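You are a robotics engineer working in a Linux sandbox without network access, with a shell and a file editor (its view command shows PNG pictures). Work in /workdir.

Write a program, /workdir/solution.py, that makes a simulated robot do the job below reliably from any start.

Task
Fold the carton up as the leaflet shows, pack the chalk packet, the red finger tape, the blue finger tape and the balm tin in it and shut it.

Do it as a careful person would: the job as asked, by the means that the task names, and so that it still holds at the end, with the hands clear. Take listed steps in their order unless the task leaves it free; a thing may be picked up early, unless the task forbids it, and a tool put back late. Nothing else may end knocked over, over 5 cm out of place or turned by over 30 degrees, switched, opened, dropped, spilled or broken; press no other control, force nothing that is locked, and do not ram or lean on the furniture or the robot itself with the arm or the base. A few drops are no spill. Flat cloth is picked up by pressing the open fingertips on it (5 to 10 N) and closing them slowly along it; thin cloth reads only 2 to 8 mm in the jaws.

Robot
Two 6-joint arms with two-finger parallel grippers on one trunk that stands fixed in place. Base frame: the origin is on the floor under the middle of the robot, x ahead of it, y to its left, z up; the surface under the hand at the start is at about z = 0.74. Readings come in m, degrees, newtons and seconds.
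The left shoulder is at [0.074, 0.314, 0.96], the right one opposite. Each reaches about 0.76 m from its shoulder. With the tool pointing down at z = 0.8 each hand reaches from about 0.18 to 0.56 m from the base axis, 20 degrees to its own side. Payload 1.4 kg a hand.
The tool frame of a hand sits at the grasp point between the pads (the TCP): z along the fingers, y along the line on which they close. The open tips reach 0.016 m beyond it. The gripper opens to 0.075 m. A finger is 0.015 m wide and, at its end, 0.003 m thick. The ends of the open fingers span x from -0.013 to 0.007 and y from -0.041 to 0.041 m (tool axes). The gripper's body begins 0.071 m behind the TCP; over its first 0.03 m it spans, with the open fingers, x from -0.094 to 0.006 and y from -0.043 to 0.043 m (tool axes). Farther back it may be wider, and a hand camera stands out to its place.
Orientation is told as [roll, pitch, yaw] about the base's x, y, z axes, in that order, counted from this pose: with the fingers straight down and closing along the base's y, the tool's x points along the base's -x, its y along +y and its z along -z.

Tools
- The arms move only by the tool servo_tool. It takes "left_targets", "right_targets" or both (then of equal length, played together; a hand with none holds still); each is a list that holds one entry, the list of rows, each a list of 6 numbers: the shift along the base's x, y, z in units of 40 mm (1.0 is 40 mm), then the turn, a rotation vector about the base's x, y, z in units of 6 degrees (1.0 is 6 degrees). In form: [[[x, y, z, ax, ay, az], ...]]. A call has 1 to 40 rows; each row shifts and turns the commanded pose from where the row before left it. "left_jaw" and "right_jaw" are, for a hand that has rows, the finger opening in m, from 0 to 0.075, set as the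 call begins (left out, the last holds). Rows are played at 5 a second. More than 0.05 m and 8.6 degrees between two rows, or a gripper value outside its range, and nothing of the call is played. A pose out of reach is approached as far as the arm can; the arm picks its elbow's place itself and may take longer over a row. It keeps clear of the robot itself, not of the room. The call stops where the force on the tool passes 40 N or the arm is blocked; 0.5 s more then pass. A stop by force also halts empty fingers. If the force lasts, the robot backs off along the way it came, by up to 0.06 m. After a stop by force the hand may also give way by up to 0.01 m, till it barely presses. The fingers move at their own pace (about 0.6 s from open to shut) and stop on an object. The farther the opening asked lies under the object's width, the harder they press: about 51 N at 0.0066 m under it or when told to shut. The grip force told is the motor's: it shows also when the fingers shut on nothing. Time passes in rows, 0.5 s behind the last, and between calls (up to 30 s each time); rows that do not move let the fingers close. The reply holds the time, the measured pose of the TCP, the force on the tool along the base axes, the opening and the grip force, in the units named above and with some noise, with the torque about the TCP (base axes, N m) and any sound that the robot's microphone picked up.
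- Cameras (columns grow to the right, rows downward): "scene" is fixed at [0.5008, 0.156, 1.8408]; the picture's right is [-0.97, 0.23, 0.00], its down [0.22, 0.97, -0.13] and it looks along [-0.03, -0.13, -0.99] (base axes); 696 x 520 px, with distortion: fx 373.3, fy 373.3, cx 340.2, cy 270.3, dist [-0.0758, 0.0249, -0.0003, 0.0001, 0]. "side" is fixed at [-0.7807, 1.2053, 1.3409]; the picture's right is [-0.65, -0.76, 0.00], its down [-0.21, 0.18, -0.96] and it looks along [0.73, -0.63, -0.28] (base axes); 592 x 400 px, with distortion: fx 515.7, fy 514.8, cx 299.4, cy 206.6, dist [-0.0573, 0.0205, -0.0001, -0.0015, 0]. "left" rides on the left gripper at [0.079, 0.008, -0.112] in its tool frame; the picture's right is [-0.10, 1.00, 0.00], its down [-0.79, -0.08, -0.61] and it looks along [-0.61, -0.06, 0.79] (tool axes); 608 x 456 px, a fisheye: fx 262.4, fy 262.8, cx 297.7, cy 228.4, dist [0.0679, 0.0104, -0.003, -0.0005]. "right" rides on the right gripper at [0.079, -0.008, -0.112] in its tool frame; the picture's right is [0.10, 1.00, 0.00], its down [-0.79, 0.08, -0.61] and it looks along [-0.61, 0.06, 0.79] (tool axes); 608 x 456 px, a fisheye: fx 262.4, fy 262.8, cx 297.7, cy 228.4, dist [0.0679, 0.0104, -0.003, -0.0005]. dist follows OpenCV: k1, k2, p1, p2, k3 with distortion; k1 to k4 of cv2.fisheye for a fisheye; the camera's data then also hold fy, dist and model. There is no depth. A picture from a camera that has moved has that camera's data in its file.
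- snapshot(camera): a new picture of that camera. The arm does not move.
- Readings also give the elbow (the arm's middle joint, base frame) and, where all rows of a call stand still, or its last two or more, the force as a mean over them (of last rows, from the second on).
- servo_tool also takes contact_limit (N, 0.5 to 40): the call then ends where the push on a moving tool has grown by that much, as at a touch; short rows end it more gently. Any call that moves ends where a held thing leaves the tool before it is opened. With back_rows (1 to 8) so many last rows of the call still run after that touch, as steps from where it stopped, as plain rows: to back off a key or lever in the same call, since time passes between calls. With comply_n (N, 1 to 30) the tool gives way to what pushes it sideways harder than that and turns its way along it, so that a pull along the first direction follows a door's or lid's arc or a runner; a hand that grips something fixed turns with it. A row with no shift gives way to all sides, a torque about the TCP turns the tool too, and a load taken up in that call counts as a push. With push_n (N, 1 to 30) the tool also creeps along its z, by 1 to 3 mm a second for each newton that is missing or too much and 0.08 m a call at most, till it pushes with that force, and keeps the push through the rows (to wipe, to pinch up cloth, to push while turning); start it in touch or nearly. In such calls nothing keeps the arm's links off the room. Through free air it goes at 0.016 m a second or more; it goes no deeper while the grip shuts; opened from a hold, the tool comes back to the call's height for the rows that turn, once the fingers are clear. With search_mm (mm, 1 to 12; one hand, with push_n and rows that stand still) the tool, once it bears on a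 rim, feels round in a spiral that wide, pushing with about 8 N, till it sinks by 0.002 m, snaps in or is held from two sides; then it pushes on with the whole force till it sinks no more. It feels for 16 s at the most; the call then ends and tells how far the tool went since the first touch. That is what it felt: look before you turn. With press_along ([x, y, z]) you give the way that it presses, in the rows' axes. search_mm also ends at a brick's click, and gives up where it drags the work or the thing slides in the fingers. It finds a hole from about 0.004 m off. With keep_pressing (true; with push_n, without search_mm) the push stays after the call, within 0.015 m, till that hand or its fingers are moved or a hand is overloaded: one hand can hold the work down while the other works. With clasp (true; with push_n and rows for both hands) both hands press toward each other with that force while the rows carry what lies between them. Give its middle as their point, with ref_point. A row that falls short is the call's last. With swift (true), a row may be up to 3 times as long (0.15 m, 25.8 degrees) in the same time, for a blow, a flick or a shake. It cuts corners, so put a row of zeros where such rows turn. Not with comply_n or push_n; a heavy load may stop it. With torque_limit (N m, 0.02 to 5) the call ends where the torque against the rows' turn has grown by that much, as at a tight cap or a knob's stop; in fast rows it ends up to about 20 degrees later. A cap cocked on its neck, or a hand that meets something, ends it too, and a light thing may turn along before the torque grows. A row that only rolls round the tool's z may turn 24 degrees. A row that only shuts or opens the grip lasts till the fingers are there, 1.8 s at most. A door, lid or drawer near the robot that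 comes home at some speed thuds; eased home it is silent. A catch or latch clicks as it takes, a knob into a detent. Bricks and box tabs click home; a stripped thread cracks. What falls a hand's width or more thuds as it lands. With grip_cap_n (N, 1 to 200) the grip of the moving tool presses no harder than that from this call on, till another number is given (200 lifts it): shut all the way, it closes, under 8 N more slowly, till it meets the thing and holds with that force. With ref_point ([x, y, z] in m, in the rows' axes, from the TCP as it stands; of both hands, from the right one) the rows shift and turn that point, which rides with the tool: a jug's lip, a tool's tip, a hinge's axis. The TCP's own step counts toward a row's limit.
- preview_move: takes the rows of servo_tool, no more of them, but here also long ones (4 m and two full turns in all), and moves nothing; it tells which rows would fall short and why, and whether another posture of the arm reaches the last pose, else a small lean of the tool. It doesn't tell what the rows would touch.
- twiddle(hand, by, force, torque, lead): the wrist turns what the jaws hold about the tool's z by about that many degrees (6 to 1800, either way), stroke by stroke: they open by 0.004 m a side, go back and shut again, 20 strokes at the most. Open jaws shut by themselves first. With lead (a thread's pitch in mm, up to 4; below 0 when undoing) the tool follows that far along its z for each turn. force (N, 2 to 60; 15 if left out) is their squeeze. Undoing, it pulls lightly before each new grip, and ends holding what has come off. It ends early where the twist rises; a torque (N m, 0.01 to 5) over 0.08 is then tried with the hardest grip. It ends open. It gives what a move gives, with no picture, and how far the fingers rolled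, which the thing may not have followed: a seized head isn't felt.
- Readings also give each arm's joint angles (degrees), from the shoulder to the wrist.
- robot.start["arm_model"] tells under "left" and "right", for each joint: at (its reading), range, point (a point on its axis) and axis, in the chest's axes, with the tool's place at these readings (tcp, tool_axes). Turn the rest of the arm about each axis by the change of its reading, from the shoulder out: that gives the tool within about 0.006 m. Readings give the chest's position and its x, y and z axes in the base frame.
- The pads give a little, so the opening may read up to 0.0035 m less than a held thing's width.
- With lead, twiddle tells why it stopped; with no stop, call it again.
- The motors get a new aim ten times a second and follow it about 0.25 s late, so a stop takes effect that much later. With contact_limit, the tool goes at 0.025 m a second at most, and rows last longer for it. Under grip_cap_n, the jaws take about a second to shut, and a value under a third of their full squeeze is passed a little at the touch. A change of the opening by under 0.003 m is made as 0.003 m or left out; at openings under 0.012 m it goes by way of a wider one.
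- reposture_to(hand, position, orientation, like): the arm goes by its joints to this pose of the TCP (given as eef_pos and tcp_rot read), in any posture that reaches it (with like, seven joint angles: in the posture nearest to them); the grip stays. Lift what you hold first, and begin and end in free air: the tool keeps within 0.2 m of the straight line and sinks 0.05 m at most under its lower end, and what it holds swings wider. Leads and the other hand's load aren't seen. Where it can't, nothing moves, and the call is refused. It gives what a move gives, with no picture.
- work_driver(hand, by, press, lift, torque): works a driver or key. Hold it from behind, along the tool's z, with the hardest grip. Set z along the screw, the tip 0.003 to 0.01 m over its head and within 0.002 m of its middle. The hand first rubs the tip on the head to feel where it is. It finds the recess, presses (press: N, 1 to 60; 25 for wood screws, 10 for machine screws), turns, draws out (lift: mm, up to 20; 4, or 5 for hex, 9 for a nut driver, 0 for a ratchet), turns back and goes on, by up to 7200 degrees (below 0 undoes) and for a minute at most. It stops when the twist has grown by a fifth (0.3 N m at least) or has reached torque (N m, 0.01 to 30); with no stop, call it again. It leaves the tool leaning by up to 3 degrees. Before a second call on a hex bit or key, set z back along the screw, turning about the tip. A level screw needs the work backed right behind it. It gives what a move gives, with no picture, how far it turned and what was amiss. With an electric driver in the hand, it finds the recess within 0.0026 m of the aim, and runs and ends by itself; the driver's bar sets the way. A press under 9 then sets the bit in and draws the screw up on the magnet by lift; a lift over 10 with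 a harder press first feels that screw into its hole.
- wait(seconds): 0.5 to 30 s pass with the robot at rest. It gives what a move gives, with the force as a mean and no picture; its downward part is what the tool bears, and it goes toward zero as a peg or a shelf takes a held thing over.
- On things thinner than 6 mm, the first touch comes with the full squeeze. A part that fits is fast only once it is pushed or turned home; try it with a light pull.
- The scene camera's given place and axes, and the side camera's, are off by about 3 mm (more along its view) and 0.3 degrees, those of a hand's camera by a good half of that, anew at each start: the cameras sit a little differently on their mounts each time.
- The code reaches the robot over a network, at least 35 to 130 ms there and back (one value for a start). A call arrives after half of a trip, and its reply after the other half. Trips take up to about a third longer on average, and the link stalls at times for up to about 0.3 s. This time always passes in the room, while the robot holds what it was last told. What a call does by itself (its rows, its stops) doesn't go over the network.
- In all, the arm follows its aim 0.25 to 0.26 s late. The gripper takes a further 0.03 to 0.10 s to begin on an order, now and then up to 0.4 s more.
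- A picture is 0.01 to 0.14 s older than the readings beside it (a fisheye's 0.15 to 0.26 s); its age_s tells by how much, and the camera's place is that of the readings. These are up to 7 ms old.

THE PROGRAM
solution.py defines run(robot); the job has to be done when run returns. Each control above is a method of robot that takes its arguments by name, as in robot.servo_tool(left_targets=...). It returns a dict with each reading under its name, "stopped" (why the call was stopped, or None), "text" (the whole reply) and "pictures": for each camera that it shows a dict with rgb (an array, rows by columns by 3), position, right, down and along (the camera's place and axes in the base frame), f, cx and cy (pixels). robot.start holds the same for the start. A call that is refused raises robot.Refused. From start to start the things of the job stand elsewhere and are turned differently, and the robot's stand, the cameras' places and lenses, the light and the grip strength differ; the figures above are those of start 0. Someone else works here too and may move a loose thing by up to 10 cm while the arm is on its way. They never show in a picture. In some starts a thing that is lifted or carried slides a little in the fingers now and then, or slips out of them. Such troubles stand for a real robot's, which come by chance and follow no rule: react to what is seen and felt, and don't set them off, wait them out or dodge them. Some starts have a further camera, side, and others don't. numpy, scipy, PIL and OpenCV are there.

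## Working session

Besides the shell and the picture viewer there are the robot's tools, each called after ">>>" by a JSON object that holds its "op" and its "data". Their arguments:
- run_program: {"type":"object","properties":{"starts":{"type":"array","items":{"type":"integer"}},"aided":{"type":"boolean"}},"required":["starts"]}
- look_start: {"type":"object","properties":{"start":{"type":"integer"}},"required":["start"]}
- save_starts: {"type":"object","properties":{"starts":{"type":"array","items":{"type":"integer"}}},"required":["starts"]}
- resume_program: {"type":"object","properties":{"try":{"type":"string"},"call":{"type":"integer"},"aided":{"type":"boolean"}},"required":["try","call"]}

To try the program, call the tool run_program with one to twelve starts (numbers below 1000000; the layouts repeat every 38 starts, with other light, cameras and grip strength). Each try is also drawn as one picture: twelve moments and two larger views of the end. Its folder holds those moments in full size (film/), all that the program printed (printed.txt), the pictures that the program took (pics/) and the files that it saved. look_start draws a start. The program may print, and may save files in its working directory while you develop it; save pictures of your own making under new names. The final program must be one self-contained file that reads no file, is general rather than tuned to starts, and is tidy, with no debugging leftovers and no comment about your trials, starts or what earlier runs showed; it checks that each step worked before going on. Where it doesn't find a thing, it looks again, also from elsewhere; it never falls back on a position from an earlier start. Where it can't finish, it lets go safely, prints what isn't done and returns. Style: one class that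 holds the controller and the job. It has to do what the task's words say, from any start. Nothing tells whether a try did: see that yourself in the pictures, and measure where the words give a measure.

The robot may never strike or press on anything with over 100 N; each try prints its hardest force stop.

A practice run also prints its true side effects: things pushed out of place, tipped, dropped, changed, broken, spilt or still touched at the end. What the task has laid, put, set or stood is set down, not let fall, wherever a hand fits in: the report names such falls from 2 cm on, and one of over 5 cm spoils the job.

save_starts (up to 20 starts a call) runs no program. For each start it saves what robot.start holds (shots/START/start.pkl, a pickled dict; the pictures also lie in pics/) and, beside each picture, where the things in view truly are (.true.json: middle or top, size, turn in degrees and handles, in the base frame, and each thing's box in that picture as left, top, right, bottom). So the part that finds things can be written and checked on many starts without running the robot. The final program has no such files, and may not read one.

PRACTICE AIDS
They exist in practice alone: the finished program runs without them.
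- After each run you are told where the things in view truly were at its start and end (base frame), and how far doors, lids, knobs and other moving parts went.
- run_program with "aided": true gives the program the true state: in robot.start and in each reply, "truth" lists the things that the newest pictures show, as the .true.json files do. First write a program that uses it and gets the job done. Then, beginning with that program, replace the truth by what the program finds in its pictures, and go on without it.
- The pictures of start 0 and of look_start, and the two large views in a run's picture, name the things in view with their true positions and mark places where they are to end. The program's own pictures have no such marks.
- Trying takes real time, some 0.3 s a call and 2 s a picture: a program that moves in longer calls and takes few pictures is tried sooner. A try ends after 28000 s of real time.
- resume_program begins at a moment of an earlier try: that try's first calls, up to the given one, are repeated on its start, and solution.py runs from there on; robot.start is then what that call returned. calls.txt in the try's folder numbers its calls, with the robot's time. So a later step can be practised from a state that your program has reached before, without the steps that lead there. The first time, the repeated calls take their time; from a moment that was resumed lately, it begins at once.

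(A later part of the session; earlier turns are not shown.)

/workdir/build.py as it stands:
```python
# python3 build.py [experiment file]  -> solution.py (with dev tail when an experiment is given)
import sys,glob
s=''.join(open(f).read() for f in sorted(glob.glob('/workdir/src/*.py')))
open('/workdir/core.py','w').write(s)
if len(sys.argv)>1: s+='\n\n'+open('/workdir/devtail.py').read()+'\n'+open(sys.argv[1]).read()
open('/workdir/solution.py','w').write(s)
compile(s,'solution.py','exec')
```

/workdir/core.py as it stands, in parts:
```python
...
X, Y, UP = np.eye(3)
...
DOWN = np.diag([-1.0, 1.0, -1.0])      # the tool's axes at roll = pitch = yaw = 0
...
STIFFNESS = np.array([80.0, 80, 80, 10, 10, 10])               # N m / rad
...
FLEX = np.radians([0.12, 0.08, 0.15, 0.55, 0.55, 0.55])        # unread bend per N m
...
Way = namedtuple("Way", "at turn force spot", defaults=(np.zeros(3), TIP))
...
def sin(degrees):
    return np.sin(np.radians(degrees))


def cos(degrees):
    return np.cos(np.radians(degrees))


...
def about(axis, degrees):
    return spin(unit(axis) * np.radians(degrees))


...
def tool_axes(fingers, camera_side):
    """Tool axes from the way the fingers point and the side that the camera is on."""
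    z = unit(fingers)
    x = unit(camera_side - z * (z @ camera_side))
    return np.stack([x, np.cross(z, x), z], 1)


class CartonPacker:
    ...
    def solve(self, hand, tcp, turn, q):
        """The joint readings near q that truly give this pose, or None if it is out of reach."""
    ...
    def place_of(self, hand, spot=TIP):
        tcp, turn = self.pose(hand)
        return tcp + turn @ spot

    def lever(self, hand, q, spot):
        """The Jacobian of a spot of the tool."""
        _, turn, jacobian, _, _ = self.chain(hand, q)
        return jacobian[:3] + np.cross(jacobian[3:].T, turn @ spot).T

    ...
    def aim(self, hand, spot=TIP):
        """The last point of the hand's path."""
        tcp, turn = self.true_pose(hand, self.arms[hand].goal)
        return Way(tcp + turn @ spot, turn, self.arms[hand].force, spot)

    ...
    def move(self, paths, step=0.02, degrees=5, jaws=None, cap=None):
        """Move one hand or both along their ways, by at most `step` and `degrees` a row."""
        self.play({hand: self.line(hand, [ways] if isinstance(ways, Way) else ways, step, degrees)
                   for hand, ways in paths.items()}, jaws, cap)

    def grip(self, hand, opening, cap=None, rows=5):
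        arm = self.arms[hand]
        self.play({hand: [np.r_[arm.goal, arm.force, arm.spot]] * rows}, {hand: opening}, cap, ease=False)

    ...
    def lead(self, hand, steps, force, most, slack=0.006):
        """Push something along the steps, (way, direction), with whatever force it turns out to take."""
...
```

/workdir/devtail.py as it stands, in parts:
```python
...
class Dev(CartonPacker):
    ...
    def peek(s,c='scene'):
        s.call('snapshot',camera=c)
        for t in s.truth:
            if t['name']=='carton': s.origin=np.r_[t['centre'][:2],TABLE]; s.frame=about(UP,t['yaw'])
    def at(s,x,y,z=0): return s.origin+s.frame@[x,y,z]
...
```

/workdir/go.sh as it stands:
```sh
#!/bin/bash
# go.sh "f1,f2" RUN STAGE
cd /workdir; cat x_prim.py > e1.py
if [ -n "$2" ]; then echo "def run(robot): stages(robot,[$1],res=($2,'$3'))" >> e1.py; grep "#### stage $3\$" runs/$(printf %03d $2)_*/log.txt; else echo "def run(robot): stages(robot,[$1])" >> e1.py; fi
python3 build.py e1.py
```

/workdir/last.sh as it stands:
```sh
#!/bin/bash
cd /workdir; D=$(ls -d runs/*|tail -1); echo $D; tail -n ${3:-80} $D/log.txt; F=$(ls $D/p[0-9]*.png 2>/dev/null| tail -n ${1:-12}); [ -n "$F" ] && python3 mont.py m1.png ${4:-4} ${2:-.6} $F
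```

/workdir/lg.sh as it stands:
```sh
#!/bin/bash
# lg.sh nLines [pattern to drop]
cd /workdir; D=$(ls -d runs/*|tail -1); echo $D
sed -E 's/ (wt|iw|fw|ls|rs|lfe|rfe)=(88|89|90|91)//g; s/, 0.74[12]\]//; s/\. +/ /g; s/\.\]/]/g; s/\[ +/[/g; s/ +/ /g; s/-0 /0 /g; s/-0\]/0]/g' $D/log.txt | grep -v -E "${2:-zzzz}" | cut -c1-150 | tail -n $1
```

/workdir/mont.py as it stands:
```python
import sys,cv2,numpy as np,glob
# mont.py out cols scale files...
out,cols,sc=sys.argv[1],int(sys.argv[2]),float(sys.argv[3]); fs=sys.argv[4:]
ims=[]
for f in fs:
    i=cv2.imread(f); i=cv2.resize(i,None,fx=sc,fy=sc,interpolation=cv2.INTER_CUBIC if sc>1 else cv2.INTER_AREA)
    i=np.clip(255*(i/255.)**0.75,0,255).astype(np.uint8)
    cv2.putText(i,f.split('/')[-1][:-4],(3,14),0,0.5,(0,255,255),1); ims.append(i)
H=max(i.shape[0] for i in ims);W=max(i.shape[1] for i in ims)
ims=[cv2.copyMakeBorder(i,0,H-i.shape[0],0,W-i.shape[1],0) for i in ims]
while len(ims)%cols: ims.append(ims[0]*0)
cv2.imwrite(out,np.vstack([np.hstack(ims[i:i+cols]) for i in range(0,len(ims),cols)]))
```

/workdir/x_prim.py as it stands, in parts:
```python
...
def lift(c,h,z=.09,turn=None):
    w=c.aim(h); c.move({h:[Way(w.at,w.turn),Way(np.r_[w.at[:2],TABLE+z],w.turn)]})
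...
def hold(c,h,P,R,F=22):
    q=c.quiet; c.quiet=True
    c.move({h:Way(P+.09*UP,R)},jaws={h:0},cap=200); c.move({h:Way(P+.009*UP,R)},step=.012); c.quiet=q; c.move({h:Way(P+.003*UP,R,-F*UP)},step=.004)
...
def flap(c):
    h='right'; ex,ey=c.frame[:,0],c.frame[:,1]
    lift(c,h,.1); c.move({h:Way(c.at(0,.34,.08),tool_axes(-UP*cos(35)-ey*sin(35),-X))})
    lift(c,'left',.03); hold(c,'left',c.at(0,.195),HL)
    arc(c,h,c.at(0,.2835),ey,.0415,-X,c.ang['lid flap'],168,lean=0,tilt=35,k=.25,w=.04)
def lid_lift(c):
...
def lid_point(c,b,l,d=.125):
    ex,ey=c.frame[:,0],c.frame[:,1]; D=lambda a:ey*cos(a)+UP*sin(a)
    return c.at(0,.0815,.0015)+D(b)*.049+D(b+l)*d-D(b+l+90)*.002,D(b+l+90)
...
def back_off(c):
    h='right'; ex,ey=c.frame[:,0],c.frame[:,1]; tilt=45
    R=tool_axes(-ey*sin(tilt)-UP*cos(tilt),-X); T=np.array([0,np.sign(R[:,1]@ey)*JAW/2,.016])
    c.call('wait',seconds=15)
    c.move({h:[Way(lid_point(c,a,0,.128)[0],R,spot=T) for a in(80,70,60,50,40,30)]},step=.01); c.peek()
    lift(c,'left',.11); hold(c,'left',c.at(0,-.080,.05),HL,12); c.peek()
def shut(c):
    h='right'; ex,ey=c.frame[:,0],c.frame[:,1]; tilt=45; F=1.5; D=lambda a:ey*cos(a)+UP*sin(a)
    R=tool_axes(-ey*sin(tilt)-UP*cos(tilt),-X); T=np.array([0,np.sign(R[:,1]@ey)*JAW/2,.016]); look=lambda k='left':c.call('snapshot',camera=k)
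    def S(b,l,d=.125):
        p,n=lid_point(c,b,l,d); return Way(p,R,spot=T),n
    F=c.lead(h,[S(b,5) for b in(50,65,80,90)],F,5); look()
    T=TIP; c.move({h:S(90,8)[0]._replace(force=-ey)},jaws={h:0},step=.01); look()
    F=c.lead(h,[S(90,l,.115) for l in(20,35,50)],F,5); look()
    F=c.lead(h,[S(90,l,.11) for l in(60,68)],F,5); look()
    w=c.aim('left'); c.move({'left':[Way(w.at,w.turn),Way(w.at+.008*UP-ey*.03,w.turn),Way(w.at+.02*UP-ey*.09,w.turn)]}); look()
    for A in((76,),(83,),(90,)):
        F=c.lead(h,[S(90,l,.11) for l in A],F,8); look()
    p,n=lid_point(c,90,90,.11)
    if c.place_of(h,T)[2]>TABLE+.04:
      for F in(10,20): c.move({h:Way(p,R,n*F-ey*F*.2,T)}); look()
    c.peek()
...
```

View /workdir/m1.png

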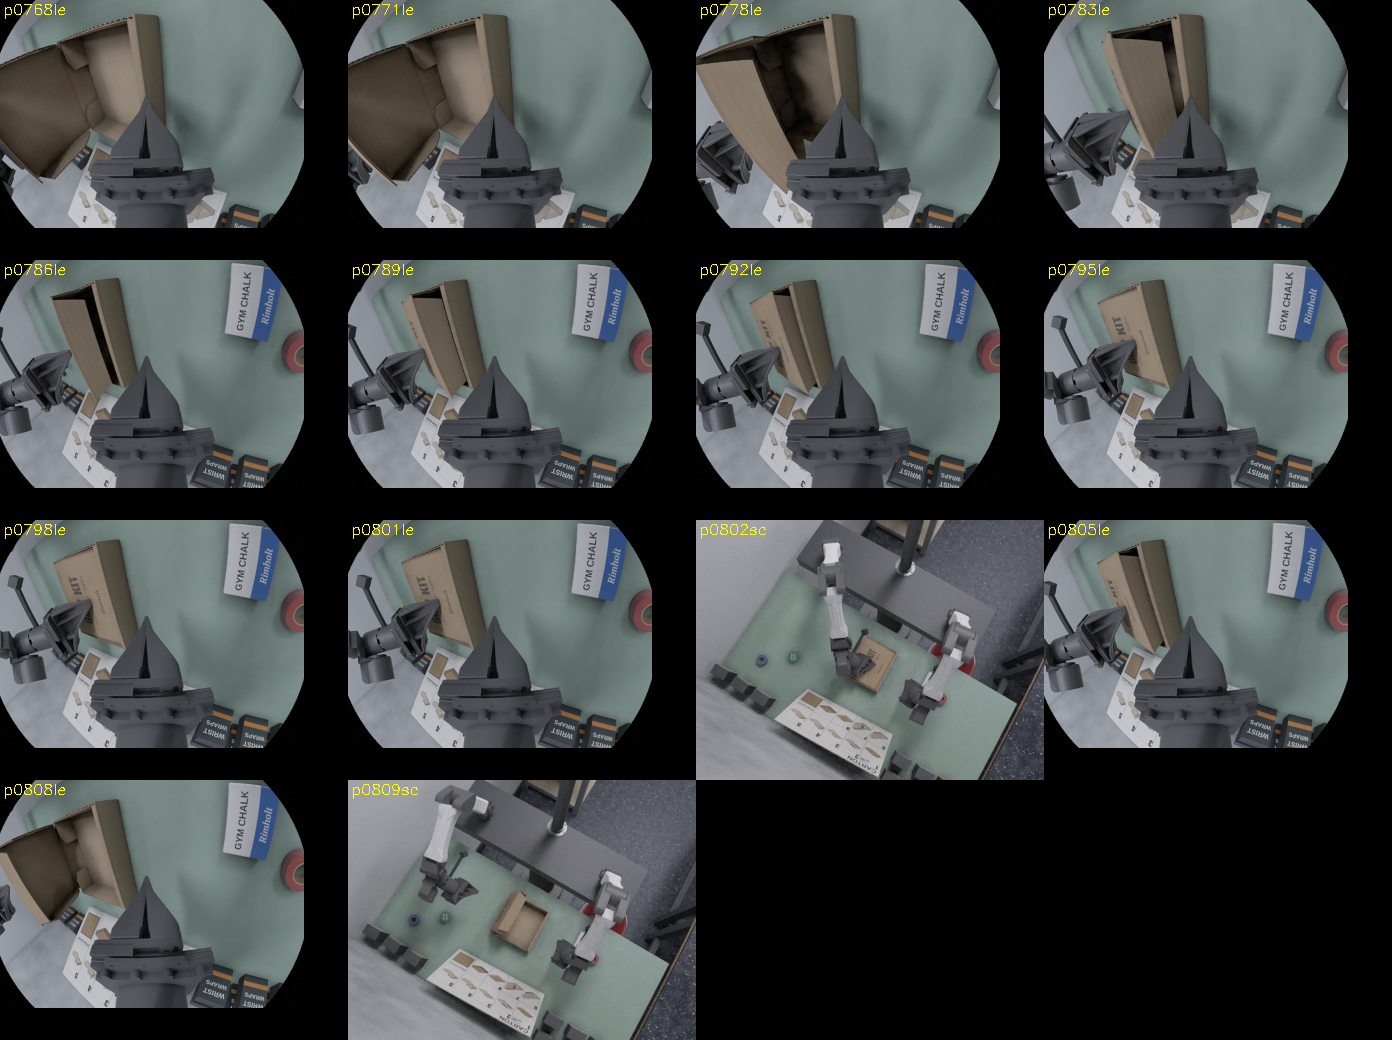

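```bash
cd /workdir; grep -n "HALF" -A8 fit0.py | head -30; ls pics; ls runs | head -8 | tr '\n' ' '; ls runs/00[1-4]*/ | head -40 | tr '\n' ' '
```

```text
4:HALF=np.array([(0,-.184),(.034,-.184),(.038,-.1865),(.068,-.1865),(.072,-.184),(.091,-.184),(.094,-.1374),(.095,-.1310),(.0985,-.1310),(.0985,-.1375),(.1325,-.1375),(.143,-.1165),(.1457,-.078),(.1457,.078),(.143,.118),(.1325,.1345),(.0985,.1345),(.093,.136),(.107,.144),(.121,.160),(.1327,.181),(.1327,.261),(.093,.276),(.092,.2835),(.087,.285),(.076,.325),(0,.325)])
5:def outline(H=HALF): return np.vstack([H,(H*[-1,1])[-2:0:-1]])
6-def samples(O,step=0.004):
7-    P=[];N=[];I=[]
8-    for i,(a,b) in enumerate(zip(O,np.roll(O,-1,0))):
9-        L=np.linalg.norm(b-a); n=int(L/step)
10-        if n<2: continue
11-        t=(np.arange(n)+.5)/n; P.append(a+t[:,None]*(b-a)); N+= [[(b-a)[1]/L,-(b-a)[0]/L]]*n; I+=[i]*n
12-    return np.vstack(P),np.array(N),np.array(I)
13-def feat(rgb,s=0.8):
003_start23 004_start23 004_start24 005_start23 006_start23 007_start23 008_start23 009_start23 runs/003_start23/: calls.txt film film.png pics printed.txt solution.py  runs/004_start23/: cal.pkl calls.txt film film.png pics printed.txt solution.py  runs/004_start24/: cal.pkl calls.txt film film.png pics printed.txt solution.py 
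```

```bash
cd /workdir && ls runs/004_start23/pics | head -60 | tr '\n' ' '; python3 - <<'E'
import cv2,numpy as np
a=cv2.imread('runs/055_start23/p0746sc.png')[360:520,150:400]; a=cv2.resize(a,None,fx=5,fy=5,interpolation=cv2.INTER_CUBIC); a=cv2.rotate(a,cv2.ROTATE_180)
b=cv2.imread('runs/057_start23/p0783le.png')[0:330,60:340]; b=cv2.resize(b,None,fx=800/330,fy=800/330,interpolation=cv2.INTER_CUBIC)
cv2.imwrite('m1.png',(255*(np.hstack([a,b[:800]])/255.)**.75).astype(np.uint8))
E
```

```text
000_left.json 000_left.png 000_right.json 000_right.png 000_scene.json 000_scene.png 000_side.json 000_side.png 005_left.json 005_left.png 008_left.json 008_left.png 012_left.json 012_left.png 016_left.json 016_left.png 019_left.json 019_left.png 023_left.json 023_left.png 026_left.json 026_left.png 029_left.json 029_left.png 033_left.json 033_left.png 037_left.json 037_left.png 040_left.json 040_left.png 044_left.json 044_left.png 048_left.json 048_left.png 051_left.json 051_left.png 055_left.json 055_left.png 058_left.json 058_left.png 062_left.json 062_left.png 065_left.json 065_left.png 069_left.json 069_left.png 072_left.json 072_left.png 076_left.json 076_left.png 080_left.json 080_left.png 085_right.json 085_right.png 088_right.json 088_right.png 092_right.json 092_right.png 095_right.json 095_right.png 
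```

View /workdir/m1.png

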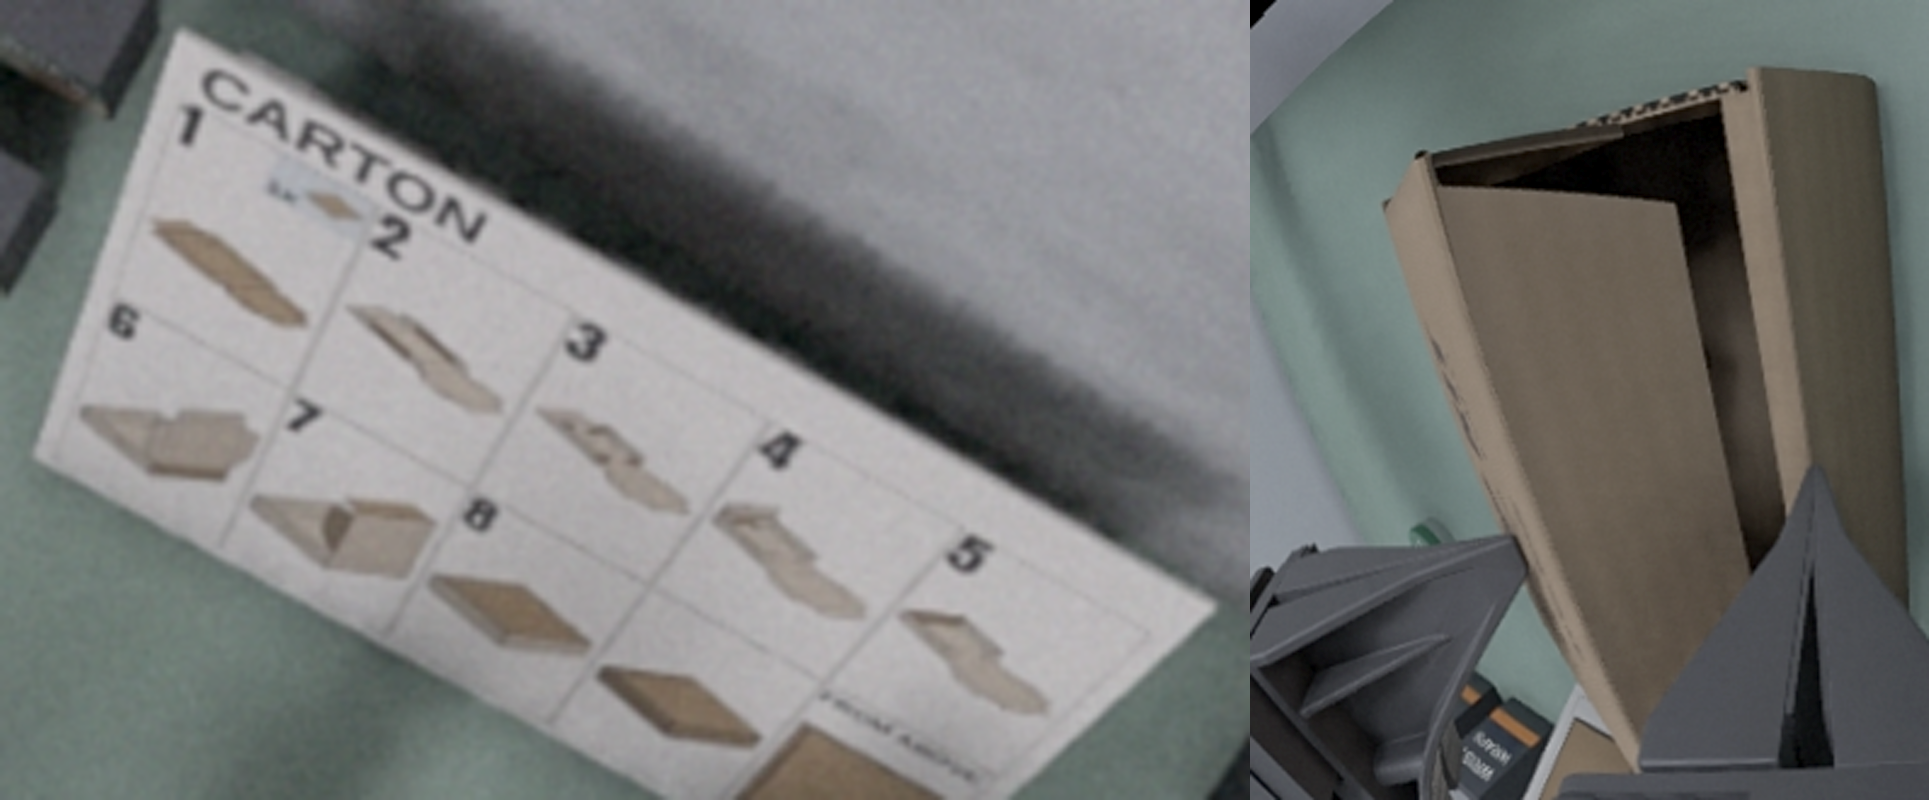

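```bash
cd /workdir && python3 - <<'E'
s=open('x_prim.py').read()
s=s.replace("c.ang['lid flap'],168,lean=0","c.ang['lid flap'],116,lean=0")
s=s.replace("""    lift(c,'left',.11); hold(c,'left',c.at(0,-.080,.05),HL,12); c.peek()
""","""    lift(c,'left',.11); g='left'; G=tool_axes(ey*sin(27)-UP*cos(27),-X); p=c.at(0,-.0765,.040)
    c.move({g:Way(p+.05*UP-ey*.01,G)},jaws={g:.04}); c.move({g:Way(p,G)},step=.01); c.grip(g,0,cap=15); c.move({g:Way(p,G,-8*UP)}); c.peek(g)
""")
old=s[s.index("    F=c.lead(h,[S(90,l,.11) for l in(60,68)]"):s.index("    p,n=lid_point(c,90,90,.11)")]
new='''    for l in(58,64,70,75,80): F=c.lead(h,[S(90,l,.11)],F,9); look()
    w=c.aim('left'); c.move({'left':Way(w.at,w.turn)}); c.grip('left',.025,cap=200); c.move({'left':[Way(w.at+.012*UP-ey*.012,w.turn),Way(w.at+.03*UP-ey*.03,w.turn),Way(w.at+.04*UP-ey*.09,w.turn)]},step=.008); look()
    for l in(85,90): F=c.lead(h,[S(90,l,.11)],F,10); look()
'''
s=s.replace(old,new); open('x_prim.py','w').write(s)
E
./go.sh "flap,fix_ear,lid_lift,back_up,back_off,shut,off" 52 flap
```

```text
618 #### stage flap
```

>>> {"op": "resume_program", "data": {"try": "runs/052_start23", "call": 618, "aided": true}}

```text
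start 23: the program ran to its end; ended at 968 s after 195 calls; force stops 0; side effects: kit box flap is still touched; picture: runs/058_start23/film.png
truly, at the start (base frame, m): carton middle [0.348, 0.058, 0.741], turned -174.0 degrees; chalk packet middle [0.317, 0.348, 0.752], turned -179.0 degrees; carton inside top [0.348, 0.057, 0.743], turned -174.0 degrees; finger tape middle [0.357, 0.425, 0.75], turned -7.0 degrees; finger tape middle [0.62, -0.343, 0.75], turned 4.0 degrees; balm tin middle [0.534, -0.228, 0.75], turned 34.0 degrees; carton inner wall middle [0.332, 0.219, 0.741], turned to -0.0 degrees (shut 90.0, open 0.0); carton wall top middle [0.335, 0.192, 0.741], turned to -0.0 degrees (shut 90.0, open 0.0); carton front wall middle [0.338, 0.164, 0.741], turned to -0.0 degrees (shut 90.0, open 0.0); carton left front ear middle [0.458, 0.177, 0.741], turned to -0.0 degrees (shut 90.0, open 0.0); carton right back ear middle [0.238, -0.059, 0.741], turned to 0.0 degrees (shut 90.0, open 0.0); carton right front ear middle [0.217, 0.153, 0.741], turned to -0.0 degrees (shut 90.0, open 0.0); carton right lid wing middle [0.259, -0.162, 0.741], turned to 0.0 degrees (shut 90.0, open 0.0); carton back wall middle [0.359, -0.047, 0.741], turned to -0.0 degrees (shut 90.0, open 0.0); carton right side middle [0.228, 0.046, 0.741], turned to 0.0 degrees (shut 90.0, open 0.0); carton lid middle [0.369, -0.148, 0.741], turned to 0.0 degrees (shut 90.0, open 0.0)
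truly, at the end (base frame, m): carton middle [0.382, 0.146, 0.741], turned -173.0 degrees; chalk packet middle [0.317, 0.348, 0.752], turned -179.0 degrees; carton inside top [0.382, 0.144, 0.743], turned -173.0 degrees; finger tape middle [0.357, 0.425, 0.75], turned -7.0 degrees; finger tape middle [0.62, -0.343, 0.75], turned 4.0 degrees; balm tin middle [0.534, -0.228, 0.75], turned 34.0 degrees; carton lid flap middle [0.372, 0.232, 0.823], turned to 0.2 degrees (shut 90.0, open 0.0); carton wall top middle [0.373, 0.224, 0.791], turned to 90.5 degrees (shut 90.0, open 0.0); carton front wall middle [0.373, 0.227, 0.766], turned to 89.4 degrees (shut 90.0, open 0.0); carton lid middle [0.383, 0.138, 0.805], turned to 80.7 degrees (shut 90.0, open 0.0); carton left lid wing middle [0.471, 0.155, 0.787], turned to 96.9 degrees (shut 90.0, open 0.0); carton left side middle [0.478, 0.156, 0.766], turned to 90.1 degrees (shut 90.0, open 0.0); carton right lid wing middle [0.291, 0.134, 0.787], turned to 90.5 degrees (shut 90.0, open 0.0); carton right side middle [0.287, 0.135, 0.766], turned to 91.4 degrees (shut 90.0, open 0.0); carton back wall middle [0.391, 0.064, 0.766], turned to 88.4 degrees (shut 90.0, open 0.0); carton left back ear middle [0.46, 0.075, 0.766], turned to 89.5 degrees (shut 90.0, open 0.0)
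truly, parts that move: carton inner wall turns from 90 (shut) to 0 (open) degrees: -0 at the start, -0 to 90.3 on the way, 90.3 at the end; carton wall top turns from 90 (shut) to 0 (open) degrees: -0 at the start, -0 to 91.5 on the way, 90.5 at the end; carton front wall turns from 90 (shut) to 0 (open) degrees: -0 at the start, -0 to 89.9 on the way, 89.4 at the end; carton left front ear turns from 90 (shut) to 0 (open) degrees: -0 at the start, -0 to 89.6 on the way, 89.6 at the end; carton right back ear turns from 90 (shut) to 0 (open) degrees: 0 at the start, 0 to 172 on the way, 94.5 at the end; carton right front ear turns from 90 (shut) to 0 (open) degrees: -0 at the start, -0 to 89.6 on the way, 89.6 at the end; carton right lid wing turns from 90 (shut) to 0 (open) degrees: 0 at the start, 0 to 172 on the way, 90.5 at the end; carton back wall turns from 90 (shut) to 0 (open) degrees: -0 at the start, -0.1 to 91.7 on the way, 88.4 at the end
```

```bash
cd /workdir && ./lg.sh 200 " l \[" | grep -A100 "stage back_off"; grep "####" runs/058*/log.txt; ./last.sh 16 .5 0 4
```

```text
735 #### stage back_off
738 r [390 -157 825] err [-2.1 -1.2 -3.4] dr [-1 0 0] F [0 0 1] w 74.9 g 0.1
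739 scene lf=58 rs=92 llw=97 rlw=90 rbe=95 ([0.384, 0.08, -178.0, 0)
749 left lf=58 llw=97 rlw=90 rs=92 bw=42 rbe=94 ([0.383, 0.081, -179.0, 0)
749 #### stage shut
751 r [386 -101 885] err [-0.4 4.8 4.6] dr [1 0 0] F [0 0 1] w 74.9 g 0.2
753 r [386 -63 905] err [0.6 3.2 2.4] dr [0 0 0] F [0 0 1] w 74.9 g 0.1
755 r [386 -21 913] err [0.8 0.7 -1.2] dr [0 0 0] F [0 0 0] w 74.9 g 0.0
757 r [384 8 913] err [-0.6 -0.7 -2.3] dr [0 0 0] F [0 0 1] w 74.9 g 0.3
758 left lf=58 l=6 llw=97 rlw=90 rs=92 bw=88 rbe=94 ([0.383, 0.08, -179.0, 0)
760 r [382 15 912] err [-1.7 0.5 -2.9] dr [0 0 0] F [0 0 1] w 0.0 g 40.0
761 left lf=58 l=8 rlw=90 llw=97 rs=92 bw=90 rbe=94 ([0.383, 0.081, -179.0, 1)
763 r [385 36 898] err [0.9 -1.4 -1.5] dr [0 0 0] F [0 1 0] w 0.0 g 40.2
765 r [383 63 891] err [-0.3 -0.7 5.4] dr [0 0 0] F [1 2 -1] w 0.0 g 40.3
767 r [383 75 879] err [0.2 -11.3 13 ] dr [0 1 0] F [1 7 -5] w 0.0 g 39.8
769 r [384 75 879] err [1.2 -11 13.3] dr [0 1 -1] F [1 10 -8] w 0.0 g 40.4
770 left l=34 bw=91 lbe=111 llw=97 rbe=112 rlw=90 lf=56 ([0.382, 0.086, 0.776], -179.0, 25)
772 r [383 69 861] err [0.7 -22.9 10.5] dr [-2 3 -2] F [1 13 -11] w 0.0 g 40.2
774 r [384 73 855] err [1.6 -18.5 4.3] dr [-2 3 -2] F [0 12 -13] w 0.0 g 40.2
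775 left l=54 bw=91 lbe=114 rbe=114 llw=97 rlw=90 lf=-29 ([0.382, 0.088, 0.767], -179.0, 19)
777 r [386 74 856] err [3.1 -23.5 15.9] dr [-2 3 -2] F [1 15 -15] w 0.0 g 40.0
778 left l=54 bw=92 lbe=116 rbe=116 llw=97 rlw=90 lf=-29 ([0.382, 0.088, 0.767], -179.0, 18)
780 r [389 76 853] err [6.2 -26.2 23.2] dr [-1 3 -2] F [1 17 -18] w 0.0 g 40.1
781 left l=54 bw=92 lbe=117 rbe=118 llw=97 rlw=90 lf=-27 ([0.384, 0.093, 0.764], -177.0, 16)
783 r [393 78 850] err [10.9 -27.2 29.4] dr [-1 3 -2] F [1 18 -19] w 0.0 g 39.9
784 left l=54 bw=92 lbe=118 rbe=119 llw=97 rlw=90 lf=-25 ([0.387, 0.097, 0.761], -175.0, 14)
786 r [395 79 849] err [12.3 -28.8 37.4] dr [0 3 -2] F [2 19 -21] w 0.0 g 40.3
787 left l=54 bw=92 lbe=122 rbe=123 llw=97 rlw=90 lf=-23 ([0.389, 0.1, 0.758], -173.0, 12)
793 left lf=-28 l=76 bw=91 lbe=92 rbe=95 llw=97 rlw=90 ([0.391, 0.142, -174.0, 0)
795 r [399 110 803] err [16.5 1.4 1.1] dr [-1 -3 -2] F [-2 0 -7] w 0.0 g 40.2
796 left lf=-39 l=81 bw=91 lbe=92 rbe=95 llw=97 rlw=90 ([0.391, 0.142, -174.0, 0)
798 r [397 111 796] err [14.6 1.4 3.2] dr [0 -3 -2] F [-2 -1 -8] w 0.0 g 39.8
799 left l=92 lf=-31 bw=88 lbe=90 rbe=94 llw=97 rlw=90 ([0.39, 0.144, -174.0, 0)
801 r [397 110 796] err [14.8 0.3 3.4] dr [0 -3 -2] F [-2 2 -10] w 0.0 g 40.1
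802 left l=92 lf=-18 bw=88 lbe=90 rbe=94 llw=97 rlw=90 ([0.39, 0.144, -174.0, 0)
804 r [396 111 798] err [13.3 1.7 5.3] dr [1 -3 -2] F [-2 4 -21] w 0.0 g 40.5
805 left l=91 lf=-18 bw=89 lbe=90 rbe=94 llw=97 rlw=90 ([0.39, 0.144, -174.0, 0)
806 scene l=91 lf=-18 bw=89 lbe=90 rbe=94 llw=97 rlw=90 ([0.39, 0.144, -174.0, 0)
806 #### stage off
808 r [384 108 807] err [1.8 -1.2 -5.1] dr [-1 0 -1] F [-1 -1 2] w 0.0 g 40.5
809 left l=81 bw=89 rbe=94 lbe=90 rlw=90 llw=97 ([0.382, 0.146, -173.0, 0)
811 r [407 -54 940] err [0.1 -1.1 -0.2] dr [0 0 -1] F [0 0 0] w 0.0 g 40.4
812 left l=81 llw=97 rlw=90 bw=88 lbe=90 ([0.382, 0.146, -173.0, 0)
813 scene l=81 llw=97 rlw=90 bw=88 lbe=90 ([0.382, 0.146, -173.0, 0)
813 #### stage end
618 #### stage flap
650 #### stage fix_ear
682 #### stage lid_lift
710 #### stage back_up
735 #### stage back_off
749 #### stage shut
806 #### stage off
813 #### stage end
runs/058_start23
```

View /workdir/m1.png

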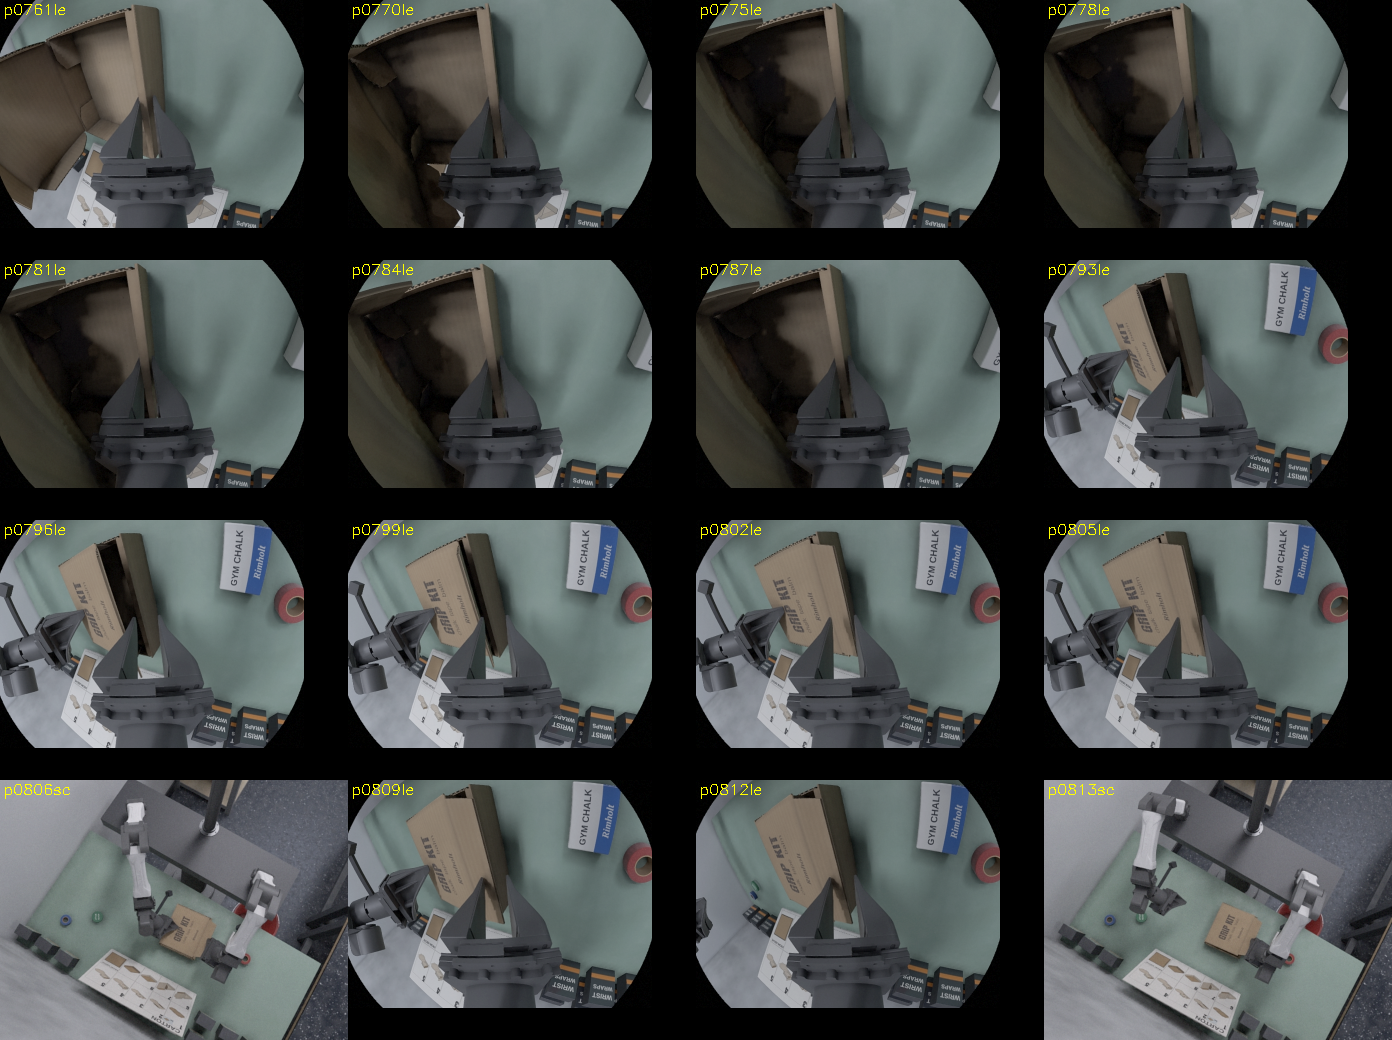

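```bash
cd /workdir; python3 - <<'E'
s=open('x_prim.py').read()
a=s.index("    lift(c,'left',.11); g='left'; G="); b=s.index("def shut(c)")
s=s[:a]+"    lift(c,'left',.11); hold(c,'left',c.at(0,-.078,.05),about(X,-32)@DOWN,12); c.peek('left')\n"+s[b:]
old=s[s.index("    F=c.lead(h,[S(90,l,.115) for l in(20,35,50)]"):s.index("    p,n=lid_point(c,90,90,.11)")]
new='''    F=c.lead(h,[S(90,l,.115) for l in(20,35,46,54)],F,4); look()
    g='left'; G=lambda t:about(X,-t)@DOWN
    for t in(24,17,10): c.move({g:Way(c.at(0,-.078,.053),G(t),-12*UP+ey*1.5,np.array([0,0,.016]))},degrees=3); look()
    for l in(60,66): F=c.lead(h,[S(90,l,.11)],F,6); look()
    c.move({g:[Way(c.at(0,-.078,.053),G(14),-2*UP+ey*3),Way(c.at(0,-.070,.053),G(14),ey*3)]},step=.004); look()
    for l in(72,77,82): F=c.lead(h,[S(90,l,.11)],F,7); look()
    c.move({g:[Way(c.at(0,-.080,.056),G(30)),Way(c.at(0,-.15,.08),G(30))]},step=.008); look()
    for l in(86,90): F=c.lead(h,[S(90,l,.11)],F,10); look()
'''
s=s.replace(old,new); open('x_prim.py','w').write(s)
E
./go.sh "back_off,shut,off" 58 back_off
```

```text
735 #### stage back_off
```

>>> {"op": "resume_program", "data": {"try": "runs/058_start23", "call": 735, "aided": true}}

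```text
start 23: the program ran to its end; ended at 972 s after 88 calls; force stops 0; side effects: none; picture: runs/059_start23/film.png
truly, at the start (base frame, m): carton middle [0.348, 0.058, 0.741], turned -174.0 degrees; chalk packet middle [0.317, 0.348, 0.752], turned -179.0 degrees; carton inside top [0.348, 0.057, 0.743], turned -174.0 degrees; finger tape middle [0.357, 0.425, 0.75], turned -7.0 degrees; finger tape middle [0.62, -0.343, 0.75], turned 4.0 degrees; balm tin middle [0.534, -0.228, 0.75], turned 34.0 degrees; carton inner wall middle [0.332, 0.219, 0.741], turned to -0.0 degrees (shut 90.0, open 0.0); carton wall top middle [0.335, 0.192, 0.741], turned to -0.0 degrees (shut 90.0, open 0.0); carton front wall middle [0.338, 0.164, 0.741], turned to -0.0 degrees (shut 90.0, open 0.0); carton left front ear middle [0.458, 0.177, 0.741], turned to -0.0 degrees (shut 90.0, open 0.0); carton right back ear middle [0.238, -0.059, 0.741], turned to 0.0 degrees (shut 90.0, open 0.0); carton right front ear middle [0.217, 0.153, 0.741], turned to -0.0 degrees (shut 90.0, open 0.0); carton right lid wing middle [0.259, -0.162, 0.741], turned to 0.0 degrees (shut 90.0, open 0.0); carton back wall middle [0.359, -0.047, 0.741], turned to -0.0 degrees (shut 90.0, open 0.0); carton right side middle [0.228, 0.046, 0.741], turned to 0.0 degrees (shut 90.0, open 0.0); carton lid middle [0.369, -0.148, 0.741], turned to 0.0 degrees (shut 90.0, open 0.0)
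truly, at the end (base frame, m): carton middle [0.384, 0.068, 0.741], turned 180.0 degrees; chalk packet middle [0.317, 0.348, 0.752], turned -179.0 degrees; carton inside top [0.384, 0.066, 0.743], turned 180.0 degrees; finger tape middle [0.357, 0.425, 0.75], turned -7.0 degrees; finger tape middle [0.62, -0.343, 0.75], turned 4.0 degrees; balm tin middle [0.534, -0.228, 0.75], turned 34.0 degrees; carton wall top middle [0.385, 0.146, 0.791], turned to 88.9 degrees (shut 90.0, open 0.0); carton front wall middle [0.385, 0.15, 0.766], turned to 89.4 degrees (shut 90.0, open 0.0); carton lid flap middle [0.384, 0.008, 0.944], turned to -20.8 degrees (shut 90.0, open 0.0); carton lid middle [0.384, -0.017, 0.852], turned to 57.5 degrees (shut 90.0, open 0.0); carton left lid wing middle [0.474, 0.001, 0.849], turned to 96.4 degrees (shut 90.0, open 0.0); carton right lid wing middle [0.292, 0.002, 0.849], turned to 90.4 degrees (shut 90.0, open 0.0); carton right side middle [0.288, 0.068, 0.766], turned to 91.5 degrees (shut 90.0, open 0.0); carton left side middle [0.481, 0.067, 0.766], turned to 90.1 degrees (shut 90.0, open 0.0); carton back wall middle [0.384, -0.029, 0.761], turned to 52.5 degrees (shut 90.0, open 0.0); carton left back ear middle [0.453, -0.012, 0.766], turned to 87.5 degrees (shut 90.0, open 0.0)
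truly, parts that move: carton inner wall turns from 90 (shut) to 0 (open) degrees: -0 at the start, -0 to 90.3 on the way, 90.2 at the end; carton wall top turns from 90 (shut) to 0 (open) degrees: -0 at the start, -0 to 88.9 on the way, 88.9 at the end; carton front wall turns from 90 (shut) to 0 (open) degrees: -0 at the start, -0 to 90.5 on the way, 89.4 at the end; carton left front ear turns from 90 (shut) to 0 (open) degrees: -0 at the start, -0 to -0 on the way, -0 at the end; carton right back ear turns from 90 (shut) to 0 (open) degrees: 0 at the start, 0 to 172 on the way, 94.6 at the end; carton right front ear turns from 90 (shut) to 0 (open) degrees: -0 at the start, -0 to 90 on the way, 89.6 at the end; carton right lid wing turns from 90 (shut) to 0 (open) degrees: 0 at the start, 0 to 97.1 on the way, 90.4 at the end; carton back wall turns from 90 (shut) to 0 (open) degrees: -0 at the start, -0.1 to 90.6 on the way, 52.5 at the end
```

```bash
cd /workdir && ./lg.sh 200 | sed 's/llw=97//; s/rlw=9.//; s/rs=92//; s/ w 0.0 g.*//' | tail -n 48; ./last.sh 18 .45 0 5
```

```text
754 r [388 -23 912] err [0.9 -0.1 -2.1] dr [0 0 0] F [0 0 0] w 74.9 g 0.5
756 r [387 7 914] err [0.9 -0.8 -1 ] dr [0 0 0] F [0 1 0] w 74.9 g 0.3
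757 left lf=58 l=6    ([0.384, 0.08, -178.0, 0)
759 r [386 14 911] err [-0.6 0.2 -3.7] dr [0 0 0] F [0 1 1]
760 left lf=58 l=8    ([0.384, 0.08, -178.0, 0)
762 r [387 34 899] err [1.2 -1.9 -0.1] dr [-1 0 0] F [0 1 0]
764 r [385 62 884] err [0.5 -0.9 -1.5] dr [-1 0 0] F [0 1 0]
766 r [384 78 869] err [0.4 -1.9 -2.2] dr [-1 0 0] F [0 1 0]
768 r [384 87 857] err [0.1 -2.8 -2.7] dr [-1 0 0] F [0 1 0]
769 left l=52 lf=58   bw=91  ([0.384, 0.08, 0.743], -178.0, 1)
771 l [377 160 791] err [-4 1.5 -2.1] dr [0 1 0] F [0 -2 -13]
772 left l=53 lf=58   bw=90  ([0.384, 0.08, 0.743], -178.0, 1)
774 l [377 160 790] err [-4.8 2 -2.8] dr [0 1 1] F [-1 -2 -14]
775 left l=53 lf=60   bw=90  ([0.383, 0.08, -178.0, 0)
777 l [377 163 788] err [-4.3 5.4 -5.2] dr [0 2 2] F [-1 -2 -15]
778 left l=51 lf=71   bw=90  ([0.383, 0.081, -178.0, 0)
780 r [384 86 861] err [0.8 -6.2 13.6] dr [0 1 0] F [1 5 -4]
782 r [385 87 861] err [1.6 -6 14.2] dr [1 1 0] F [1 7 -8]
784 r [385 86 862] err [1.7 -6.2 14.4] dr [1 1 0] F [0 8 -10]
785 left l=51 lf=72   bw=90  ([0.383, 0.081, -178.0, 0)
787 r [386 86 863] err [2.9 -11.6 25.9] dr [1 2 0] F [1 11 -13]
788 left l=51 lf=72   bw=90  ([0.383, 0.081, -178.0, 0)
790 l [381 147 790] err [-0.2 -3.1 -2.7] dr [-1 0 0] F [0 -2 0]
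791 left l=79 lf=-58   bw=87 ([0.384, 0.065, 179.0, 0)
793 r [386 97 814] err [2.5 -5.9 -11.9] dr [-3 0 -1] F [0 2 -3]
794 left lf=-68 l=81    ([0.384, 0.065, 179.0, 0)
796 r [386 98 806] err [2.5 -7.5 -10.8] dr [-3 0 -1] F [0 2 -2]
797 left lf=-74 l=84    ([0.384, 0.065, 179.0, 0)
799 r [385 99 799] err [2.2 -7.5 -9.2] dr [-3 0 -1] F [0 1 -1]
800 left lf=-79 l=88    ([0.384, 0.065, 179.0, 0)
802 l [380 230 821] err [1.3 0.4 0.9] dr [0 0 0] F [0 0 -1]
803 left l=89 lf=-21    ([0.383, 0.064, 180.0, 0)
805 r [386 105 795] err [3 -2.6 -5.4] dr [-2 -1 -1] F [0 0 0]
806 left l=89 lf=-21    ([0.384, 0.065, 180.0, 0)
808 r [385 108 795] err [2.5 -0.6 2 ] dr [-1 -1 -1] F [0 -1 0]
809 left l=89 lf=-21    ([0.384, 0.068, 180.0, 0)
811 r [388 110 796] err [4.8 1.6 3.4] dr [0 -1 -1] F [0 2 -10]
812 left l=89 lf=-34    ([0.384, 0.068, 180.0, 0)
814 r [386 110 791] err [3.3 1.5 -1.9] dr [0 -1 -1] F [-1 3 -20]
815 left l=95 lf=-69 llw=96   ([0.384, 0.07, 180.0, 0)
816 scene l=95 lf=-69 llw=96   ([0.384, 0.07, 180.0, 0)
816 #### stage off
818 r [385 111 812] err [2 2.1 -0.7] dr [0 0 -1] F [0 -1 1]
819 left l=85 lf=-21 llw=96   ([0.385, 0.071, 180.0, 0)
821 r [387 -128 940] err [1.7 0.6 0.3] dr [0 0 0] F [0 -1 1]
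822 left lf=-21 l=58 llw=96   ([0.384, 0.068, 180.0, 0)
823 scene lf=-21 l=58 llw=96   ([0.384, 0.068, 180.0, 0)
823 #### stage end
runs/059_start23
```

View /workdir/m1.png

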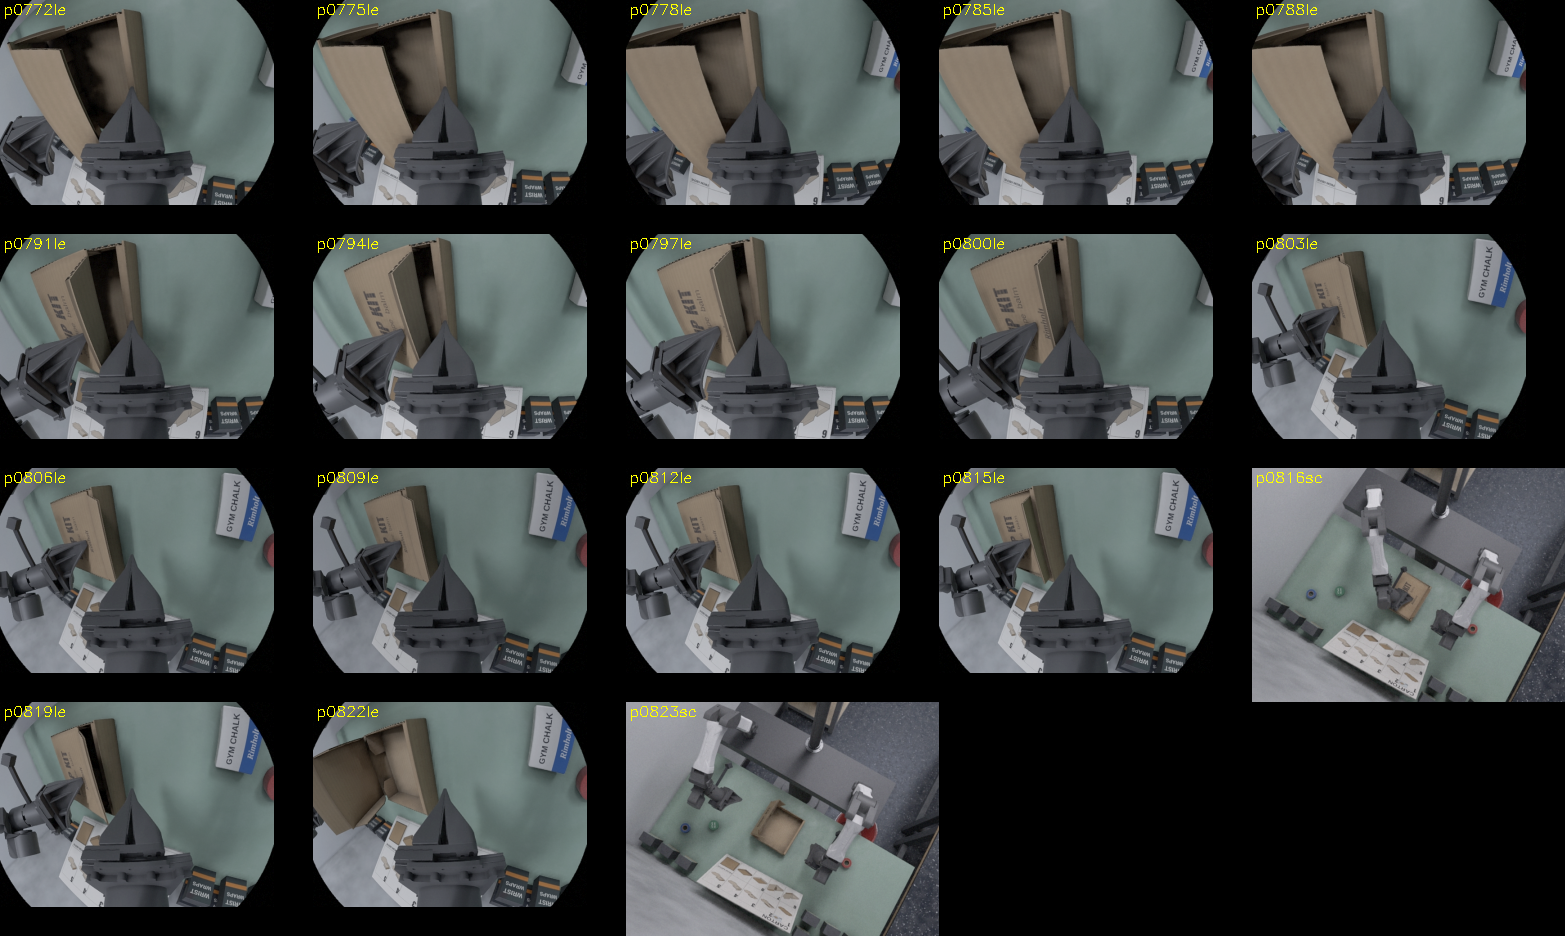

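```bash
cd /workdir; python3 - <<'E'
s=open('x_prim.py').read()
s=s.replace("hold(c,'left',c.at(0,-.078,.05),about(X,-32)@DOWN,12)","hold(c,'left',c.at(0,-.078,.05),about(X,-50)@DOWN,12)")
old=s[s.index("    F=c.lead(h,[S(90,l,.115) for l in(20,35,46,54)]"):s.index("    p,n=lid_point(c,90,90,.11)")]
new='''    F=c.lead(h,[S(90,l,.09) for l in(20,35,46,55,62)],F,5); look()
    g='left'; G=about(X,-60)@DOWN; f0=58; s=.026
    def FP(l,f,gap=0): return c.at(0,.0815,.0015)+D(90)*.049+D(90+l)*.153+D(90+l+f)*s-D(180+l+f)*(.002+gap),D(180+l+f)
    w=c.aim(g); c.move({g:[Way(w.at,w.turn),Way(c.at(0,-.09,.056),G),Way(c.at(0,-.13,.07),G),Way(c.at(0,-.115,.105),G)]},step=.01); look()
    F=c.lead(h,[S(90,68,.09)],F,5); c.move({g:Way(FP(68,f0,.006)[0],G)},step=.01); look()
    extra={h:S(90,68)[1]*F,g:np.zeros(3)}
    for l,f in((68,f0),(68,70),(68,82),(69,92),(70,100),(73,102),(76,101),(78,100)):
        p,n=FP(l,f); Fl=n*.19*np.radians(f-f0)/s; q,m=lid_point(c,90,l,.09); hinge=lid_point(c,90,l,0)[0]
        Fr=-ey*(Fl@ey)*.8; M=np.cross(p-hinge,Fl)@ex+np.cross(q-hinge,Fr)@ex; Fr=Fr-UP*M/(np.cross(q-hinge,UP)@ex)
        track(c,{g:Way(p,G,Fl),h:Way(q,R,Fr)},extra); look()
    c.move({g:Way(c.at(0,-.085,.06),G),h:Way(q,R,m*5)},step=.005); look(); c.move({g:Way(c.at(0,-.14,.08),G)})
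    for l in(82,86,90): F=c.lead(h,[S(90,l,.09)],max(F,5),14); look()
'''
s=s.replace(old,new).replace("p,n=lid_point(c,90,90,.11)","p,n=lid_point(c,90,90,.09)")
s+='''def track(c,ways,extra,slack=.003,most=5,tries=3):
    for i in range(tries):
        c.move({h:w._replace(force=w.force+extra[h]) for h,w in ways.items()},step=.006); worst=0
        for h,w in ways.items():
            lag=w.at-c.place_of(h,w.spot); J=c.lever(h,c.arms[h].goal,w.spot); worst=max(worst,np.linalg.norm(lag))
            e=extra[h]+.6*np.linalg.solve(J*(1/STIFFNESS+FLEX)@J.T,lag); extra[h]=e*min(1,most/np.linalg.norm(e))
        if worst<slack: break
'''
open('x_prim.py','w').write(s)
E
./go.sh "back_off,shut,off" 58 back_off
```

```text
735 #### stage back_off
```

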